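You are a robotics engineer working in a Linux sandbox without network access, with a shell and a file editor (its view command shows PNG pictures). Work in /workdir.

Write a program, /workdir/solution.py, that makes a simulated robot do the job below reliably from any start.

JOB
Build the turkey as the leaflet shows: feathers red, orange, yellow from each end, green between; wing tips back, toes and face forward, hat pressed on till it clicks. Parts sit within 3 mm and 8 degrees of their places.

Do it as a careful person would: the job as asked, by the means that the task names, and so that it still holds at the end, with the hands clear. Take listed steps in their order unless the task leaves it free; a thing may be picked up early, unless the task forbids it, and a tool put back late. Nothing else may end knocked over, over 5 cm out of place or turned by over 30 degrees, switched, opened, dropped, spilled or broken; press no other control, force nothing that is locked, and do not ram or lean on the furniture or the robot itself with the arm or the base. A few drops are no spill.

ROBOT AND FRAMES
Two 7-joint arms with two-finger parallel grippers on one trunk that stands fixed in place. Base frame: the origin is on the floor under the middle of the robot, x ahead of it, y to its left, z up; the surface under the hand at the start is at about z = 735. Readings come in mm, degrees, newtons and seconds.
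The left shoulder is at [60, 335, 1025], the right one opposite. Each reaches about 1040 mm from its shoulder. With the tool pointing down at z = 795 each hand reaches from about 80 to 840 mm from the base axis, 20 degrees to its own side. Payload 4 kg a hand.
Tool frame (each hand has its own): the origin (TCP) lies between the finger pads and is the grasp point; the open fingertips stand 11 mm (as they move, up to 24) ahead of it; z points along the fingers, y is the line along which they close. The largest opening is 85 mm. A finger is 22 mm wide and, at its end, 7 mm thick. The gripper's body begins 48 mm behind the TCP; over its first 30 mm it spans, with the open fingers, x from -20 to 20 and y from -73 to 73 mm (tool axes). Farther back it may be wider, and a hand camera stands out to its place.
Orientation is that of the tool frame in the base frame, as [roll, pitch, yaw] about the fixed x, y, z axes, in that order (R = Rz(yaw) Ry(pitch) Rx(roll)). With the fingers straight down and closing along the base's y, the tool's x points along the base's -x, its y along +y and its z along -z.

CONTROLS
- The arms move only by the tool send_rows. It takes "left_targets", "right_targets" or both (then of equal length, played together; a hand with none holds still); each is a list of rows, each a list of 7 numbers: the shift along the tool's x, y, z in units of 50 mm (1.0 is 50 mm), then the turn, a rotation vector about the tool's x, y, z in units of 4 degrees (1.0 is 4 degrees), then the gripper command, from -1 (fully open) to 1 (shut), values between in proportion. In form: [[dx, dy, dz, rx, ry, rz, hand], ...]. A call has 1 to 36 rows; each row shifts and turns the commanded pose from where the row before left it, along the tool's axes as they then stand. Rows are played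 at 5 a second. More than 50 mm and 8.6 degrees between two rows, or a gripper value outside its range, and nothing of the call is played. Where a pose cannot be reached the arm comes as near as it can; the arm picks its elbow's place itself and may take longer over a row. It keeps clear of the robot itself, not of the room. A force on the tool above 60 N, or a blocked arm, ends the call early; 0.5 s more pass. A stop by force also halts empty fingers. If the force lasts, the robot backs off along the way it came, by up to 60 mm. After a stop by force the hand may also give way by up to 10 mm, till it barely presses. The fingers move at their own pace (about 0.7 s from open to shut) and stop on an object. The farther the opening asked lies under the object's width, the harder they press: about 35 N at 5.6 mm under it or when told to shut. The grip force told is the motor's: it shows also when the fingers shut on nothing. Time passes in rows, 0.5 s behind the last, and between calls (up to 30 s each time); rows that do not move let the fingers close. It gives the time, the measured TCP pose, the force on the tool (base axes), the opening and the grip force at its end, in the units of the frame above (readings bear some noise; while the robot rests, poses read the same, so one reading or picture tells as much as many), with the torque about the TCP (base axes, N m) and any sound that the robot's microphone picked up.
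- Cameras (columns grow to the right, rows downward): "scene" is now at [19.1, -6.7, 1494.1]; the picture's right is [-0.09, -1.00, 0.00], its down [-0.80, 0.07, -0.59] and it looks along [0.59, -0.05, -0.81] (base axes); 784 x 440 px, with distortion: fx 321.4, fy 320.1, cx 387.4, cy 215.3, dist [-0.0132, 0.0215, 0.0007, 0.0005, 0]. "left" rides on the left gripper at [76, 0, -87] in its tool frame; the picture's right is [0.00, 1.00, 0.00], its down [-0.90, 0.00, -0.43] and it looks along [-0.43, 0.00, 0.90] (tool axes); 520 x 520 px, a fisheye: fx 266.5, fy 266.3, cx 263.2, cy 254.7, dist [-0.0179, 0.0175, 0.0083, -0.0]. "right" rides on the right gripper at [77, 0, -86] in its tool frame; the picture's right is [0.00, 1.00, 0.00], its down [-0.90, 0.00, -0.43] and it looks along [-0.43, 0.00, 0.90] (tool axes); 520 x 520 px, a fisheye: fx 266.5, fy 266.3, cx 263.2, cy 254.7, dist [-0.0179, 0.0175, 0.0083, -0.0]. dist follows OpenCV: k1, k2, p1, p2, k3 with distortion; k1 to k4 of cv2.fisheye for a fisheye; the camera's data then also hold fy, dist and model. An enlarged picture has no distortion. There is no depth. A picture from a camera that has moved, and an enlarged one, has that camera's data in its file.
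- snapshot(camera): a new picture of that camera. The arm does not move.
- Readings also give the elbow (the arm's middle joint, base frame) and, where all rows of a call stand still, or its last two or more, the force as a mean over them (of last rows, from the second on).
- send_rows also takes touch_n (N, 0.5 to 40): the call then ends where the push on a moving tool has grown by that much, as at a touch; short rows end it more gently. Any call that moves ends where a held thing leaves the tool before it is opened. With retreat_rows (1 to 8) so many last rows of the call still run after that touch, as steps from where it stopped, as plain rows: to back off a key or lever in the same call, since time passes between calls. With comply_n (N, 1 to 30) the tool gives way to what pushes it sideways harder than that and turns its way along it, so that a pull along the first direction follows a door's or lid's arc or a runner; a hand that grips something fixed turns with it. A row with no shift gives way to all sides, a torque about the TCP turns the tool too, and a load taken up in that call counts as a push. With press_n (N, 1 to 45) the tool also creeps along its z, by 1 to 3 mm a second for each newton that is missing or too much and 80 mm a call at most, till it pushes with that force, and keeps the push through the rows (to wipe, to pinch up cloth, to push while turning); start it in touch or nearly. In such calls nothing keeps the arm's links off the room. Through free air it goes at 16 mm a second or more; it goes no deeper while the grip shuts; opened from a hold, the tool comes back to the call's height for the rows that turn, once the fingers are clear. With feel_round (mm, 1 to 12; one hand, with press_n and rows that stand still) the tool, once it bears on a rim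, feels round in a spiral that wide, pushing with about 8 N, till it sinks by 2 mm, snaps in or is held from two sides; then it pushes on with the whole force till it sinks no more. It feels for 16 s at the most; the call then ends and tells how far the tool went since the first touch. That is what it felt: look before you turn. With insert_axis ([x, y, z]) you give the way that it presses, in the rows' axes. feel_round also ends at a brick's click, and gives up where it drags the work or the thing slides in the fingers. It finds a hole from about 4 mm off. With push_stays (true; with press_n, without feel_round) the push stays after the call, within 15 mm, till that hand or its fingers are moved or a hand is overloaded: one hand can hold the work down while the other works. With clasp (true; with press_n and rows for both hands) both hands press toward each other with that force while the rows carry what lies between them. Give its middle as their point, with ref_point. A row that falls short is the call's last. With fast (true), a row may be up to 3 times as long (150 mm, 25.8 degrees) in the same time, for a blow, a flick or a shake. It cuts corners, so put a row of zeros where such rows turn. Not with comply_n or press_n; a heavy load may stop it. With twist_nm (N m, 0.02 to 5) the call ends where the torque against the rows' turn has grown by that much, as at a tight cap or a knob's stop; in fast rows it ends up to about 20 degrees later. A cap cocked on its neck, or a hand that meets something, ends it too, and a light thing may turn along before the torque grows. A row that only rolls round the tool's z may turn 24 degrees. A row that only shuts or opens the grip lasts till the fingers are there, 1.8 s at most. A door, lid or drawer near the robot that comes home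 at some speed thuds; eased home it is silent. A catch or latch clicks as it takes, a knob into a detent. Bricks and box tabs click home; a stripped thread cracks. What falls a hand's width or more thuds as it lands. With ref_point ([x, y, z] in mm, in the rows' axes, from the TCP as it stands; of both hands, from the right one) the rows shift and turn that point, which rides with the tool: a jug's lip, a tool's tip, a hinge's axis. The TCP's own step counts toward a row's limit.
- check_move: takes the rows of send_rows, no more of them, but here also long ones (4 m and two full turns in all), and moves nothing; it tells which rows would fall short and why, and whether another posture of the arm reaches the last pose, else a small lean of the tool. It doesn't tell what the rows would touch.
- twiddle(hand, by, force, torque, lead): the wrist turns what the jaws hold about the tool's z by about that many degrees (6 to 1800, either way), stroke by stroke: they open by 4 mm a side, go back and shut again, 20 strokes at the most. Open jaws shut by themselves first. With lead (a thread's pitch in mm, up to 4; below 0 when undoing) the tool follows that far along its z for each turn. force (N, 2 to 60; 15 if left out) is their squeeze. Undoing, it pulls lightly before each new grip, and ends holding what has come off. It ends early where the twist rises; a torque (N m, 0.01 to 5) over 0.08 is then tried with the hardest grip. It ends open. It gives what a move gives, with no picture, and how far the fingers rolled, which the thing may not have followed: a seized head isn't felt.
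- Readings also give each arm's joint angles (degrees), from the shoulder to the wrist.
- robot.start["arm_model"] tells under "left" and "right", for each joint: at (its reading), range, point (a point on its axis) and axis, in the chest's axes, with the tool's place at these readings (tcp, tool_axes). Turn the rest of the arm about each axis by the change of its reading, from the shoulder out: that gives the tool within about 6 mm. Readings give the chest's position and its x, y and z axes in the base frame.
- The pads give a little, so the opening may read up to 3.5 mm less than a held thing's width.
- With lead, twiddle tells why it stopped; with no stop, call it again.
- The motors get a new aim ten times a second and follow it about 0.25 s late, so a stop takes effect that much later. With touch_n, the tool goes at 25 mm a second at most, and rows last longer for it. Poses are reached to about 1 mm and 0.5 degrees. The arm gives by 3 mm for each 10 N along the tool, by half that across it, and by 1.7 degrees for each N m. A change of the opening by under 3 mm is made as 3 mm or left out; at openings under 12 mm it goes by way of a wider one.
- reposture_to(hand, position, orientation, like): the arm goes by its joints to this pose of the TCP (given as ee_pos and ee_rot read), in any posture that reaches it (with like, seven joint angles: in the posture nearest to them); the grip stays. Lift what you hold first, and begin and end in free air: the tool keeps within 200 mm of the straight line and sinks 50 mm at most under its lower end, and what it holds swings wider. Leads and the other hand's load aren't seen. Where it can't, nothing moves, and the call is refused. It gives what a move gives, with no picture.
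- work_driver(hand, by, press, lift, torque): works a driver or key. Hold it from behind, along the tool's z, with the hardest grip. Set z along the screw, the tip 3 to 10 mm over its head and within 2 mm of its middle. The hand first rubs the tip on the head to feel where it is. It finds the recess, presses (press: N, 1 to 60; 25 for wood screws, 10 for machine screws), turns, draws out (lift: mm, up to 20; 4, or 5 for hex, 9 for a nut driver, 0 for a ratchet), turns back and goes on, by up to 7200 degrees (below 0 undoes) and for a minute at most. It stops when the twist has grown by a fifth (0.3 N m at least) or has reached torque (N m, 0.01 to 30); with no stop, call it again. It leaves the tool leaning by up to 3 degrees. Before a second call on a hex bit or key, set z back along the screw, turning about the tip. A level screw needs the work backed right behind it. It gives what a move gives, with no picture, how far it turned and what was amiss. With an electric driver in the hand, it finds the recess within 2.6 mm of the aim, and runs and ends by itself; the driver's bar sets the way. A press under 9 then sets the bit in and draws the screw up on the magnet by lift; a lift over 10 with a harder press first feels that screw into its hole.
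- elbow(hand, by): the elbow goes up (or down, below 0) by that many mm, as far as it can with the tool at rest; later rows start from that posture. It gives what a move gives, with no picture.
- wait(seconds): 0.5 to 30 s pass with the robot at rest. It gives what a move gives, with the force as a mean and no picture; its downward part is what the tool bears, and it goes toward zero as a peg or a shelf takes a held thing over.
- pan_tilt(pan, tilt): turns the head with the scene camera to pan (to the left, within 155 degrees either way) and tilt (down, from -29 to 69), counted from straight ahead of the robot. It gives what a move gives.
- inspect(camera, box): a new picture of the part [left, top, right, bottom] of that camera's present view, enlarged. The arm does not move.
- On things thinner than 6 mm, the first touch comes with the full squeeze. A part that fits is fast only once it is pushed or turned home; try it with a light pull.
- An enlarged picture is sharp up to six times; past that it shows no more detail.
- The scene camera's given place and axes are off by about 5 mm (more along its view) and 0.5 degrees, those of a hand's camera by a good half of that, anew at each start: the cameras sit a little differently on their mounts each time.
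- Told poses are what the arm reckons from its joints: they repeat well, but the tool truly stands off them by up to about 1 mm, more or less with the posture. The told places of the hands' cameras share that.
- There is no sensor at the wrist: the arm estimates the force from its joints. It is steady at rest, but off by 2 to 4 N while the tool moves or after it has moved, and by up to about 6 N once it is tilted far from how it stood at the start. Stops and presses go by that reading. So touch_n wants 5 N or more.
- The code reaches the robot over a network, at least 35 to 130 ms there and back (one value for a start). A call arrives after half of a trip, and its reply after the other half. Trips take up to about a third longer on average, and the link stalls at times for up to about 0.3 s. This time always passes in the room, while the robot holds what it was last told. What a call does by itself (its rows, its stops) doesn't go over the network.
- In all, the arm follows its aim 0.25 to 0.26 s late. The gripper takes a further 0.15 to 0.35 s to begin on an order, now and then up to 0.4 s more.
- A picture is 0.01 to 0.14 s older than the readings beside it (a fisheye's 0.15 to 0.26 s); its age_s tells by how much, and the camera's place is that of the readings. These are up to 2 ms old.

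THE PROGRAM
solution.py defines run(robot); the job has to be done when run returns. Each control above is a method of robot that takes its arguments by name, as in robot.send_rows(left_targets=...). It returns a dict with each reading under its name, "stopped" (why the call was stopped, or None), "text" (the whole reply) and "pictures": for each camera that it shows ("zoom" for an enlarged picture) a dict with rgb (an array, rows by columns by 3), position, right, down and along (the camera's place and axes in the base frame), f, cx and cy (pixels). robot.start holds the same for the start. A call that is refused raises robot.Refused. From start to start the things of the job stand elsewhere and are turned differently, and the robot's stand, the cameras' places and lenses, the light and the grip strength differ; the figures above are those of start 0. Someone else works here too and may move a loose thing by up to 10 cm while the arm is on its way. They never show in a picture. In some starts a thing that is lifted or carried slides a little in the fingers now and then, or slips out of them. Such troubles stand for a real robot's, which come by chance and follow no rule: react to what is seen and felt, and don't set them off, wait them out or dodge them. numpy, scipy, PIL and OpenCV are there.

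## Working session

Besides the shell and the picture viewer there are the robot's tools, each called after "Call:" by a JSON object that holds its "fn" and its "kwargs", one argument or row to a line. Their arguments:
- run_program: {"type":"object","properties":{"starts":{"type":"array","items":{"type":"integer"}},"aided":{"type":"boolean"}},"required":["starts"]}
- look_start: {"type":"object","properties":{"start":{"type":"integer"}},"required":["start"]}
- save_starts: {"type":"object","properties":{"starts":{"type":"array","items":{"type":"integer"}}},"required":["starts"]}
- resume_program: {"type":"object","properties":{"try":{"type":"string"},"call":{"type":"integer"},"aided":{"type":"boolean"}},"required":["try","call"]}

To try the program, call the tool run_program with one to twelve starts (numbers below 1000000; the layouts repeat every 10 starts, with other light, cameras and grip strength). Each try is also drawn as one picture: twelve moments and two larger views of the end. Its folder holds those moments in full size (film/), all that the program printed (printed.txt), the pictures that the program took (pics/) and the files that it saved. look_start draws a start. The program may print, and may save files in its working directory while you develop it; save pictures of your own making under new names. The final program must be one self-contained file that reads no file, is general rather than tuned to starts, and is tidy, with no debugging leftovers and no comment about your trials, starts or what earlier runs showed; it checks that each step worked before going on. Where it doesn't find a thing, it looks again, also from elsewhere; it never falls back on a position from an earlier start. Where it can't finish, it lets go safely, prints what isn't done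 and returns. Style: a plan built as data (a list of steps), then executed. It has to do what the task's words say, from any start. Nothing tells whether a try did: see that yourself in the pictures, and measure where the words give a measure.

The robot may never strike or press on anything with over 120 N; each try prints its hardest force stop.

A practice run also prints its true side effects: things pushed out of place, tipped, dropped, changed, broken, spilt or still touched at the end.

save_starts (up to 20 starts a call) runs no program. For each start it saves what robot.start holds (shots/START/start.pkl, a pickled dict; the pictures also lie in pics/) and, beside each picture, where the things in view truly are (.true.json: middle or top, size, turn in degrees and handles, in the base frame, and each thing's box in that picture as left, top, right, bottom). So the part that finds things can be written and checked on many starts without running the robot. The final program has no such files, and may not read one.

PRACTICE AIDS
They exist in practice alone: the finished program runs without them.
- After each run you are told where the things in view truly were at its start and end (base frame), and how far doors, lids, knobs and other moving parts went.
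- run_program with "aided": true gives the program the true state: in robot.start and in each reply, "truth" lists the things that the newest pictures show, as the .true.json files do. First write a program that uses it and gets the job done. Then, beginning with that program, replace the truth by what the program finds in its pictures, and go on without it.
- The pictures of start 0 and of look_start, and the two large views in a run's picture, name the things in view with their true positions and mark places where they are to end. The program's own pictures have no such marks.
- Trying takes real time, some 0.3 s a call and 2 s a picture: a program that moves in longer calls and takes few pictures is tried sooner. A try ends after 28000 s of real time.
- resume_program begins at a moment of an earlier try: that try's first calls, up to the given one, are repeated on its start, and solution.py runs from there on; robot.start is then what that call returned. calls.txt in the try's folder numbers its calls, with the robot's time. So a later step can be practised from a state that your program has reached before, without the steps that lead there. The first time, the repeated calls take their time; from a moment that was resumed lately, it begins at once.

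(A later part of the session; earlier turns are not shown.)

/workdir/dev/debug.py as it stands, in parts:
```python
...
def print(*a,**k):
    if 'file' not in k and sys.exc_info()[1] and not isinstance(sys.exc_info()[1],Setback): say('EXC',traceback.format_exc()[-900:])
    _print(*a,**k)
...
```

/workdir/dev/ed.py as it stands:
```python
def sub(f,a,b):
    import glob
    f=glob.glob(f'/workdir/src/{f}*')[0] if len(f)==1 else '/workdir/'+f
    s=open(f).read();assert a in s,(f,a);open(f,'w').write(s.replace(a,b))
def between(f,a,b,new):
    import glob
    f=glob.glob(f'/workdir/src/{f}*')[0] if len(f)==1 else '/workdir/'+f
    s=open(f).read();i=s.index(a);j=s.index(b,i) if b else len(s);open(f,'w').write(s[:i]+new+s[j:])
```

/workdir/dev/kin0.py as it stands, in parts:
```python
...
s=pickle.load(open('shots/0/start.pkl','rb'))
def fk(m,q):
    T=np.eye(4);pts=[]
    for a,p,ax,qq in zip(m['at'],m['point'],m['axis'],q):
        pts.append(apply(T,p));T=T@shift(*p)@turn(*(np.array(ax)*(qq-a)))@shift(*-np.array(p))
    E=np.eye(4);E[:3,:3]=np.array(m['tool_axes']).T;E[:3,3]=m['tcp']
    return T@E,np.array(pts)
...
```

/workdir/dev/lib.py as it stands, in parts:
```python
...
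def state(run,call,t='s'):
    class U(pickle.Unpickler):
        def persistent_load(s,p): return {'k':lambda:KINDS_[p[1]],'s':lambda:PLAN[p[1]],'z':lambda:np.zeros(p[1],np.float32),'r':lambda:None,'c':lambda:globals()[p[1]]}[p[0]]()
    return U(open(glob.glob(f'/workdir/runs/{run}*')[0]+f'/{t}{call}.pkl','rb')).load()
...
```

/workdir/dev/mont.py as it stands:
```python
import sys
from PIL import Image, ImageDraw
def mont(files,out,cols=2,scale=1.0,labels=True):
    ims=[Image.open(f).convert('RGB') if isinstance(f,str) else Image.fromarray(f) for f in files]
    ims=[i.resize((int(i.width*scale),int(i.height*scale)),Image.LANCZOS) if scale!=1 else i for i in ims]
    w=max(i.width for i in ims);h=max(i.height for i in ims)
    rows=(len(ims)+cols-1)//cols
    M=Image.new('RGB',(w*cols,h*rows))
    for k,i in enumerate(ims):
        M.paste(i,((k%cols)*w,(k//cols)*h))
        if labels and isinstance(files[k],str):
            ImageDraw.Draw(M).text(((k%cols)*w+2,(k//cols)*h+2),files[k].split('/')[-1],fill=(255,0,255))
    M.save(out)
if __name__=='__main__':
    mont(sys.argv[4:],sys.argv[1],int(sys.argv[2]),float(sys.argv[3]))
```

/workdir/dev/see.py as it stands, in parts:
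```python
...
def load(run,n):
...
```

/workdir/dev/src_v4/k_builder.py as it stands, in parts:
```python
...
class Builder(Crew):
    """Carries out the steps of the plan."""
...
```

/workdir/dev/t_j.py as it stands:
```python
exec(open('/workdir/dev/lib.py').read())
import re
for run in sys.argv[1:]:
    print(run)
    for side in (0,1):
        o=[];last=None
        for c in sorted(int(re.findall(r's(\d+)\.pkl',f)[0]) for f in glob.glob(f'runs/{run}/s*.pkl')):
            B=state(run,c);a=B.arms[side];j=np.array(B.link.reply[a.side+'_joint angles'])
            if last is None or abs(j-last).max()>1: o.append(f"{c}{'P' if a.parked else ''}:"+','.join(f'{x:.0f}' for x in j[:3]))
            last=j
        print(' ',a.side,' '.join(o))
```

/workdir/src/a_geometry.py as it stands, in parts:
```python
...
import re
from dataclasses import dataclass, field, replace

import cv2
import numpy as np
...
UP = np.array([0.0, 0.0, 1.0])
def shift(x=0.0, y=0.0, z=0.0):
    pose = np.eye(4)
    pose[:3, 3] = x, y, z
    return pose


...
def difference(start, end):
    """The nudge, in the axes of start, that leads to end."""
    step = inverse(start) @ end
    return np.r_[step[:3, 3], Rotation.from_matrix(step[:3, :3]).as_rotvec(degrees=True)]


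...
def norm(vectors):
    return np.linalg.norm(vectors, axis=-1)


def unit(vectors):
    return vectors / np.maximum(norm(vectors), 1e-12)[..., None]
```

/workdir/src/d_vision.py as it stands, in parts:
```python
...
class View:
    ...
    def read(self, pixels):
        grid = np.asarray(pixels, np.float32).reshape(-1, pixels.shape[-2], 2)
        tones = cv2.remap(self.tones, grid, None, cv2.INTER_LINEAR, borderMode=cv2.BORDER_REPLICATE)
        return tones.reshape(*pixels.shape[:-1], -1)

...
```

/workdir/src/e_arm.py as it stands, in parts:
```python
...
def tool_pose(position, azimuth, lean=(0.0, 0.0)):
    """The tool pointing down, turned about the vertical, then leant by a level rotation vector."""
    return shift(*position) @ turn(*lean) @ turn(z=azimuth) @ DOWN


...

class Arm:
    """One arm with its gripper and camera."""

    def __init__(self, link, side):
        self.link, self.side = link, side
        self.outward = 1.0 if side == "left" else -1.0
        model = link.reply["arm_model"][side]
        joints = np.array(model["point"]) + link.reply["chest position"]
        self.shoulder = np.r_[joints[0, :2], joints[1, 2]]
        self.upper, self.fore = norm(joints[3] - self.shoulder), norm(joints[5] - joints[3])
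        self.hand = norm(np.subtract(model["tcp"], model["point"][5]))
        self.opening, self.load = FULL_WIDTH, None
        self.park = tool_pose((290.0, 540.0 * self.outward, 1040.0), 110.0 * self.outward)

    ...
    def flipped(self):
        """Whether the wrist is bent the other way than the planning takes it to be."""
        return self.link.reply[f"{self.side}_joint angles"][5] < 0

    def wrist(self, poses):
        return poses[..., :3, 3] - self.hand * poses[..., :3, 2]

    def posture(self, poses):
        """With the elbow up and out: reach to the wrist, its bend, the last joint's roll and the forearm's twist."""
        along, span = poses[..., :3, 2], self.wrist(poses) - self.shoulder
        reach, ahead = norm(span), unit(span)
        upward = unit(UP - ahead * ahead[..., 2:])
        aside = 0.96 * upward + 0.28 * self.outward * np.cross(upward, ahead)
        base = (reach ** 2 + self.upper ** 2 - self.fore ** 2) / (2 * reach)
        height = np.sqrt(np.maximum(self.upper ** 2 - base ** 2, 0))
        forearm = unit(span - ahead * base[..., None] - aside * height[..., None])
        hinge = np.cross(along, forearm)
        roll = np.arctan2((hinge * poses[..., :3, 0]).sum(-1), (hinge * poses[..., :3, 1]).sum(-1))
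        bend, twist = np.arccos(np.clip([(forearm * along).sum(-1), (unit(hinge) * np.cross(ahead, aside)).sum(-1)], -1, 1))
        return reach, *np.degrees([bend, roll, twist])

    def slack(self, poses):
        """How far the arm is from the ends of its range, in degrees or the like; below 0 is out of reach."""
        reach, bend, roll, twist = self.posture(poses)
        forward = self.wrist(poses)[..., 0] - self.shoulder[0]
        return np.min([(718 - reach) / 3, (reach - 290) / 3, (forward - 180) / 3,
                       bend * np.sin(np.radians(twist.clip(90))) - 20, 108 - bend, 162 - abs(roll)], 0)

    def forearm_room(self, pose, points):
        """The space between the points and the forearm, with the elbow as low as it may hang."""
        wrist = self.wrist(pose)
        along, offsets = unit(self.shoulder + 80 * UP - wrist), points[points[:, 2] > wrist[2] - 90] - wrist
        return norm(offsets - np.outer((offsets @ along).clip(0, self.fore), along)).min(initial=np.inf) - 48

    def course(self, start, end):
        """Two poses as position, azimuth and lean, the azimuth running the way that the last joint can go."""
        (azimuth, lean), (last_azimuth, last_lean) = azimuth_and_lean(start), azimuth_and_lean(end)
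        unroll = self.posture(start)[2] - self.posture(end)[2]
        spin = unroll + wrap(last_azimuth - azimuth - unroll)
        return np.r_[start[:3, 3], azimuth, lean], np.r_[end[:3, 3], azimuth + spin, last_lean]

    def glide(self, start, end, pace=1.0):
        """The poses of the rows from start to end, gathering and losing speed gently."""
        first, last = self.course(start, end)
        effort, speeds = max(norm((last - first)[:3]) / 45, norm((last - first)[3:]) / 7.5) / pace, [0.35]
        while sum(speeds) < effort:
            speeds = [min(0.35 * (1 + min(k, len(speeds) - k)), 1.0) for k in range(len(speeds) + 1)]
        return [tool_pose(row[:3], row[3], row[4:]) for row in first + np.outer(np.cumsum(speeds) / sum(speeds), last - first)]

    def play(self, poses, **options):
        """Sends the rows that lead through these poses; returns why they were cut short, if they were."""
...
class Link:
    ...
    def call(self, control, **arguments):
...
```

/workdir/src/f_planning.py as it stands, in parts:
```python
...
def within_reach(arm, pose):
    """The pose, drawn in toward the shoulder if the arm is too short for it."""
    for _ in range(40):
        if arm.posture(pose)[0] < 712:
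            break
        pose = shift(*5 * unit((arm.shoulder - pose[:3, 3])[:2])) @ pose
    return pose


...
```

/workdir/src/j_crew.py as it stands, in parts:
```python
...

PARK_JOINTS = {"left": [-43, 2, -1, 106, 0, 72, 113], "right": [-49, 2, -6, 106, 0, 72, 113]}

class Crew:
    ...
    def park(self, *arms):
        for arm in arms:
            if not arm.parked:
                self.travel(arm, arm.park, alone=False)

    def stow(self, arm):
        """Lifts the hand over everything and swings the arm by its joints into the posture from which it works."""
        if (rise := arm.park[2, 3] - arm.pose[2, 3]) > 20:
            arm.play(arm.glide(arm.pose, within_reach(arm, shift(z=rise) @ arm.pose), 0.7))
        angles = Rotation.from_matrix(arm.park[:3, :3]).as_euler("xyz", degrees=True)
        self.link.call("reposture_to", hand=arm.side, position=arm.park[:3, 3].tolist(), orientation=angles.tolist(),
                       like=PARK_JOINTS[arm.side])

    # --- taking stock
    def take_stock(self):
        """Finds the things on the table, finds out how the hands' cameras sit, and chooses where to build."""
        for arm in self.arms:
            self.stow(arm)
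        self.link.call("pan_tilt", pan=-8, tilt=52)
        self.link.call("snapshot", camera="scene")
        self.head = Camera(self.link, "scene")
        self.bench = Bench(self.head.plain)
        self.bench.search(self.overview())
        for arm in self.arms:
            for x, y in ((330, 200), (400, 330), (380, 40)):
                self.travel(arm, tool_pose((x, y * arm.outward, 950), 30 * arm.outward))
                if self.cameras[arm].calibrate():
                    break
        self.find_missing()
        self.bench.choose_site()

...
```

```bash
cd /workdir && cat > /tmp/e.py <<'EOF'
from ed import *
between('e','    def posture(self, poses):','    def forearm_room(','''    def posture(self, poses):
        """The arm's reach to the wrist and its angles, with the elbow up and a little out."""
        along, span = poses[..., :3, 2], self.wrist(poses) - self.shoulder
        reach, ahead = norm(span), unit(span)
        upward = unit(UP - ahead * ahead[..., 2:])
        aside = 0.96 * upward + 0.28 * self.outward * np.cross(upward, ahead)
        base = (reach ** 2 + self.upper ** 2 - self.fore ** 2) / (2 * reach)
        height = np.sqrt(np.maximum(self.upper ** 2 - base ** 2, 0))
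        forearm = unit(span - ahead * base[..., None] - aside * height[..., None])
        hinge = unit(np.cross(along, forearm))
        rise = np.arcsin(ahead[..., 2]) + np.arctan2(height, base)
        twist, bend = (np.arccos((a * b).sum(-1).clip(-1, 1)) for a, b in ((hinge, np.cross(ahead, aside)), (forearm, along)))
        roll = np.arctan2((hinge * poses[..., :3, 0]).sum(-1), (hinge * poses[..., :3, 1]).sum(-1))
        return Posture(reach, *np.degrees([rise, twist, bend, roll]))

    def slack(self, poses):
        """How far the arm is from the ends of its range, in degrees or the like; below 0 is out of reach.

        The range also ends before the upper arm stands upright or the wrist is straight, where the joints may flip.
        """
        reach, rise, twist, bend, roll = self.posture(poses)
        forward = self.wrist(poses)[..., 0] - self.shoulder[0]
        return np.min([(718 - reach) / 3, (reach - 290) / 3, (forward - 180) / 3, 2 * (83 - rise),
                       bend * np.sin(np.radians(twist.clip(90))) - 20, 108 - bend, 162 - abs(roll)], 0)

''')
sub('e','''class Arm:
    """One arm''','''class Posture(NamedTuple):
    """From shoulder to wrist; the upper arm's rise, the forearm's twist, the wrist's bend and the last joint's roll."""
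    reach: float
    rise: float
    twist: float
    bend: float
    roll: float


class Arm:
    """One arm''')
sub('a','from dataclasses import dataclass, field, replace\n','from dataclasses import dataclass, field, replace\nfrom typing import NamedTuple\n')
sub('e','self.posture(start)[2] - self.posture(end)[2]','self.posture(start).roll - self.posture(end).roll')
sub('f','arm.posture(pose)[0] < 712','arm.posture(pose).reach < 712')
sub('e','tool_pose((290.0, 540.0 * self.outward, 1040.0), 110.0 * self.outward)','tool_pose((350.0, 630.0 * self.outward, 1040.0), 110.0 * self.outward)')
sub('e','''        """Whether the wrist is bent the other way than the planning takes it to be."""
        return self.link.reply[f"{self.side}_joint angles"][5] < 0
''','''        """Whether the shoulder or the wrist is bent the other way than the planning takes it to be."""
        return min(self.link.reply[f"{self.side}_joint angles"][1::4]) < 0
''')
sub('j','''        self.link.call("reposture_to", hand=arm.side, position=arm.park[:3, 3].tolist(), orientation=angles.tolist(),
                       like=PARK_JOINTS[arm.side])
''','''        swing = functools.partial(self.link.call, "reposture_to", hand=arm.side, position=arm.park[:3, 3].tolist(),
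                                  orientation=angles.tolist(), like=PARK_JOINTS[arm.side])
        try:
            swing()
        except Setback:
            arm.play(arm.glide(arm.pose, arm.park, 0.7))
            swing()
''')
sub('j','((330, 200), (400, 330), (380, 40))','((370, 200), (420, 330), (380, 40))')
sub('j','''{"left": [-43, 2, -1, 106, 0, 72, 113], "right": [-49, 2, -6, 106, 0, 72, 113]}''','''{"left": [-45, 15, 0, 91, 0, 74, 115], "right": [-45, 15, 0, 91, 0, 74, 115]}''')
EOF
PYTHONPATH=dev python /tmp/e.py && python - <<'EOF'
exec(open('/workdir/dev/lib.py').read())
class R: pass
r=R();r.start=pickle.load(open('/workdir/shots/0/start.pkl','rb'))
B=Builder(r)
for a in B.arms:
    print(a.posture(a.park),a.slack(a.park),a.upper,a.fore)
    for x,y in ((370, 200), (420, 330), (380, 40)): print(a.slack(tool_pose((x, y * a.outward, 950), 30 * a.outward)))
    print(r.start['arm_model'][a.side]['range'])
for run,c in (('028_start21',445),('028_start25',183)):
    S=state(run,c);print(S.link.reply['left_joint angles'],S.link.reply['right_joint angles'])
EOF
grep -n "^def \|^class " dev/kin0.py
```

```text
Posture(reach=np.float64(528.6541061552109), rise=np.float64(74.40013140088838), twist=np.float64(13.124484331455296), bend=np.float64(76.63791583522995), roll=np.float64(102.7081825825688)) 17.199737198223232 420.8683404581531 314.4268913435999
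7.256920380309339
13.036025153565532
30.239471861801064
[[-175.0, 175.0], [-126.0, 126.0], [-175.0, 175.0], [2.0, 145.0], [-175.0, 175.0], [-117.0, 117.0], [-175.0, 175.0]]
Posture(reach=np.float64(528.8811382568615), rise=np.float64(74.37163058032388), twist=np.float64(13.128695816647541), bend=np.float64(76.62458260168631), roll=np.float64(-102.74658373276486)) 17.256738839352238 421.02018953964676 314.4934498522982
7.217587450615753
13.031893858772293
30.162464050470703
[[-175.0, 175.0], [-126.0, 126.0], [-175.0, 175.0], [2.0, 145.0], [-175.0, 175.0], [-117.0, 117.0], [-175.0, 175.0]]
[-46.4, 1.8, -4.1, 106.0, 0.4, 72.2, 112.1] [6.4, 35.4, -26.0, 83.9, -1.8, 74.8, 124.7]
[-24.0, 1.1, 19.2, 106.6, -0.6, 72.3, 113.8] [-45.9, 1.8, -3.4, 106.0, 0.2, 72.4, 112.2]
4:def fk(m,q):
```

```bash
cd /workdir && sed -n 1,22p dev/kin0.py
```

```text
import pickle,numpy as np,math,sys
exec(open('src/a_geometry.py').read())
s=pickle.load(open('shots/0/start.pkl','rb'))
def fk(m,q):
    T=np.eye(4);pts=[]
    for a,p,ax,qq in zip(m['at'],m['point'],m['axis'],q):
        pts.append(apply(T,p));T=T@shift(*p)@turn(*(np.array(ax)*(qq-a)))@shift(*-np.array(p))
    E=np.eye(4);E[:3,:3]=np.array(m['tool_axes']).T;E[:3,3]=m['tcp']
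    return T@E,np.array(pts)
for f in ['runs/005_start0/log.pkl','runs/006_start0/log.pkl','runs/007_start0/log.pkl']:
    L=pickle.load(open(f,'rb'));last=None
    for l in L:
        h=l['cam']
        if h=='scene' or 'q' not in l: continue
        q=l['q'][h]
        if last is not None and np.abs(np.array(q)-last).max()<25: continue
        last=np.array(q)
        T,P=fk(s['arm_model'][h],q);S=P[1];E=P[3];W=P[5];u=unit(W-S);up=unit(UP-u*u[2]);side=np.cross(up,u)*(1 if h=='left' else -1)
        sw=math.degrees(math.atan2((E-S)@side,(E-S)@up))
        fo=unit(W-E);z=T[:3,2];n=unit(np.cross(fo,z))
        print(h[0],l['T'][h][:3,3].round(),'z',z.round(2),'az',round(wrap(heading(T)-180)),'reach',round(norm(W-S)),'swivel',round(sw),np.round(q),'j6',round(math.degrees(math.acos(fo@z))),'j7',round(math.degrees(math.atan2(n@T[:3,0],n@T[:3,1]))))
```

```bash
cd /workdir && python - <<'EOF'
exec(open('/workdir/dev/lib.py').read())
exec('\n'.join(open('dev/kin0.py').read().split('\n')[2:9]))
from scipy.optimize import least_squares
class R: pass
r=R();r.start=s
B=Builder(r)
for a in B.arms:
    m=s['arm_model'][a.side]
    def res(q):
        T,P=fk(m,q);T=shift(*s['chest position'])@T
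        S=P[1];E=P[3];W=P[5];u=unit(W-S);up=unit(UP-u*u[2]);side=np.cross(up,u)*a.outward
        return np.r_[difference(T,a.park),math.degrees(math.atan2((E-S)@side,(E-S)@up))-12]
    o=least_squares(res,PARK_JOINTS[a.side]);print(a.side,o.x.round(),o.fun)
EOF
```

```text
left [-69.  18. -31.  88.  10.  76. 107.] [ 0.  0.  0. -0.  0.  0.  0.]
right [-69.  18. -31.  88.  10.  76. 107.] [ 0.  0.  0. -0.  0. -0. -0.]
```

```bash
cd /workdir && cat > /tmp/e.py <<'EOF'
from ed import *
sub('j','''{"left": [-45, 15, 0, 91, 0, 74, 115], "right": [-45, 15, 0, 91, 0, 74, 115]}''','[-69, 18, -31, 88, 10, 76, 107]')
sub('j','like=PARK_JOINTS[arm.side]','like=PARK_JOINTS')
EOF
PYTHONPATH=dev python /tmp/e.py && (timeout 560 python dev/t_lay.py "[0,1,2,3,4]" > /tmp/lay_a.txt 2>&1 & timeout 560 python dev/t_lay.py "[5,6,7,8,9]" > /tmp/lay_b.txt 2>&1; wait; cat /tmp/lay_a.txt /tmp/lay_b.txt)
```

```text
0 [390.  30.] clear body:r0 loce:r0 tack:l1 fe 1:r3 fe 7:l2 fe 2:l1 fe 6:l1 fe 3:l1 fe 5:l1 fe 4:l0 riot:r0 leot:r1 riad:r0 lead:r7 body:r1 ring:r3 leng:r3 coar:r0 head:r4 haat:r1 51s
1 [430. -90.] clear bead:r0 clear wing:r0 loce:l0 tack:l8 fe 1:l5>l1 fe 7:l2 fe 2:l2 fe 6:l1 fe 3:l1 fe 5:l1 fe 4:l1 riot:r0 leot:r1 riad:r0 lead:r1 body:r1 ring:r3 leng:r1>l3 coar:l0 head:r2 haat:r1 66s
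2 [ 470. -110.] clear foot:r1 clear bead:r0 loce:r1 tack:l1 fe 1:r5 fe 7:l2 fe 2:r2 fe 6:l1 fe 3:r1 fe 5:l1 fe 4:l1 riot:r1 leot:r1 riad:r0 lead:r8 body:r1 ring:r3 leng:r4 coar:r0 head:r12>r0 haat:r2 46s
3 [410. -50.] clear wing:r0 loce:l0 tack:l1 fe 1:r7 fe 7:l2 fe 2:l2 fe 6:l1 fe 3:l1 fe 5:l1 fe 4:l0 riot:r1 leot:r7 riad:r0 lead:r5 body:r1 ring:r3 leng:r3 coar:r0 head:r0 haat:r1 50s
4 [ 450. -110.] clear wing:r0 loce:r0 tack:l2 fe 1:r3 fe 7:l3 fe 2:r2 fe 6:l1 fe 3:r1 fe 5:l1 fe 4:l1 riot:r1 leot:r1 riad:r0 lead:r1 body:r1 ring:l3 leng:r3 coar:l0 head:r1 haat:r2 41s
empty [0.38 1.53] [1.71 4.  ] load [1.01 4.03] [2.31 7.  ]
5 [470.  50.] clear body:l0 loce:r1 tack:l5 fe 1:r3 fe 7:l4 fe 2:r2 fe 6:l1 fe 3:l1 fe 5:l1 fe 4:l2 riot:r1 leot:r2 riad:r2 lead:r1 body:l1 ring:r2 leng:r5>r2 coar:r1 head:r0 haat:r1 49s
6 [ 410. -110.] clear body:l0 clear bead:r0 clear coll:r0 loce:l0 tack:l1 fe 1:r4 fe 7:l2 fe 2:l2 fe 6:l1 fe 3:l1 fe 5:l1 fe 4:l1 riot:r1 leot:r1 riad:r0 lead:r1 body:l1 ring:r3 leng:l3 coar:r0 head:r10 haat:r1 47s
7 [ 450. -110.] clear head:r0 clear bead:l0 loce:r1 tack:l8 fe 1:r4 fe 7:l2 fe 2:r2 fe 6:l1 fe 3:r1 fe 5:l1 fe 4:l1 riot:r0 leot:r2 riad:r0 lead:r1 body:r1 ring:r3 leng:r4>l3 coar:r4 head:r0 haat:r1 48s
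8 [ 510. -110.] clear body:r0 clear bead:r0 clear coll:r0 loce:r1 tack:l9 fe 1:r3 fe 7:l3 fe 2:r3 fe 6:l2 fe 3:r2 fe 5:l1 fe 4:l2 riot:r0 leot:r7>r1 riad:r0 lead:r6 body:r1 ring:l10>r3 leng:r3 coar:r0 head:r0 haat:r1 47s
9 [390. -30.] clear body:r0 loce:l0 tack:l1 fe 1:l6 fe 7:l2 fe 2:l2 fe 6:l1 fe 3:l1 fe 5:l1 fe 4:l0 riot:l5 leot:r1 riad:r0 lead:r1 body:l1 ring:r2 leng:r3 coar:r2 head:r0 haat:l1 44s
empty [0.38 1.53] [1.91 4.  ] load [0.93 3.86] [1.71 7.  ]
```

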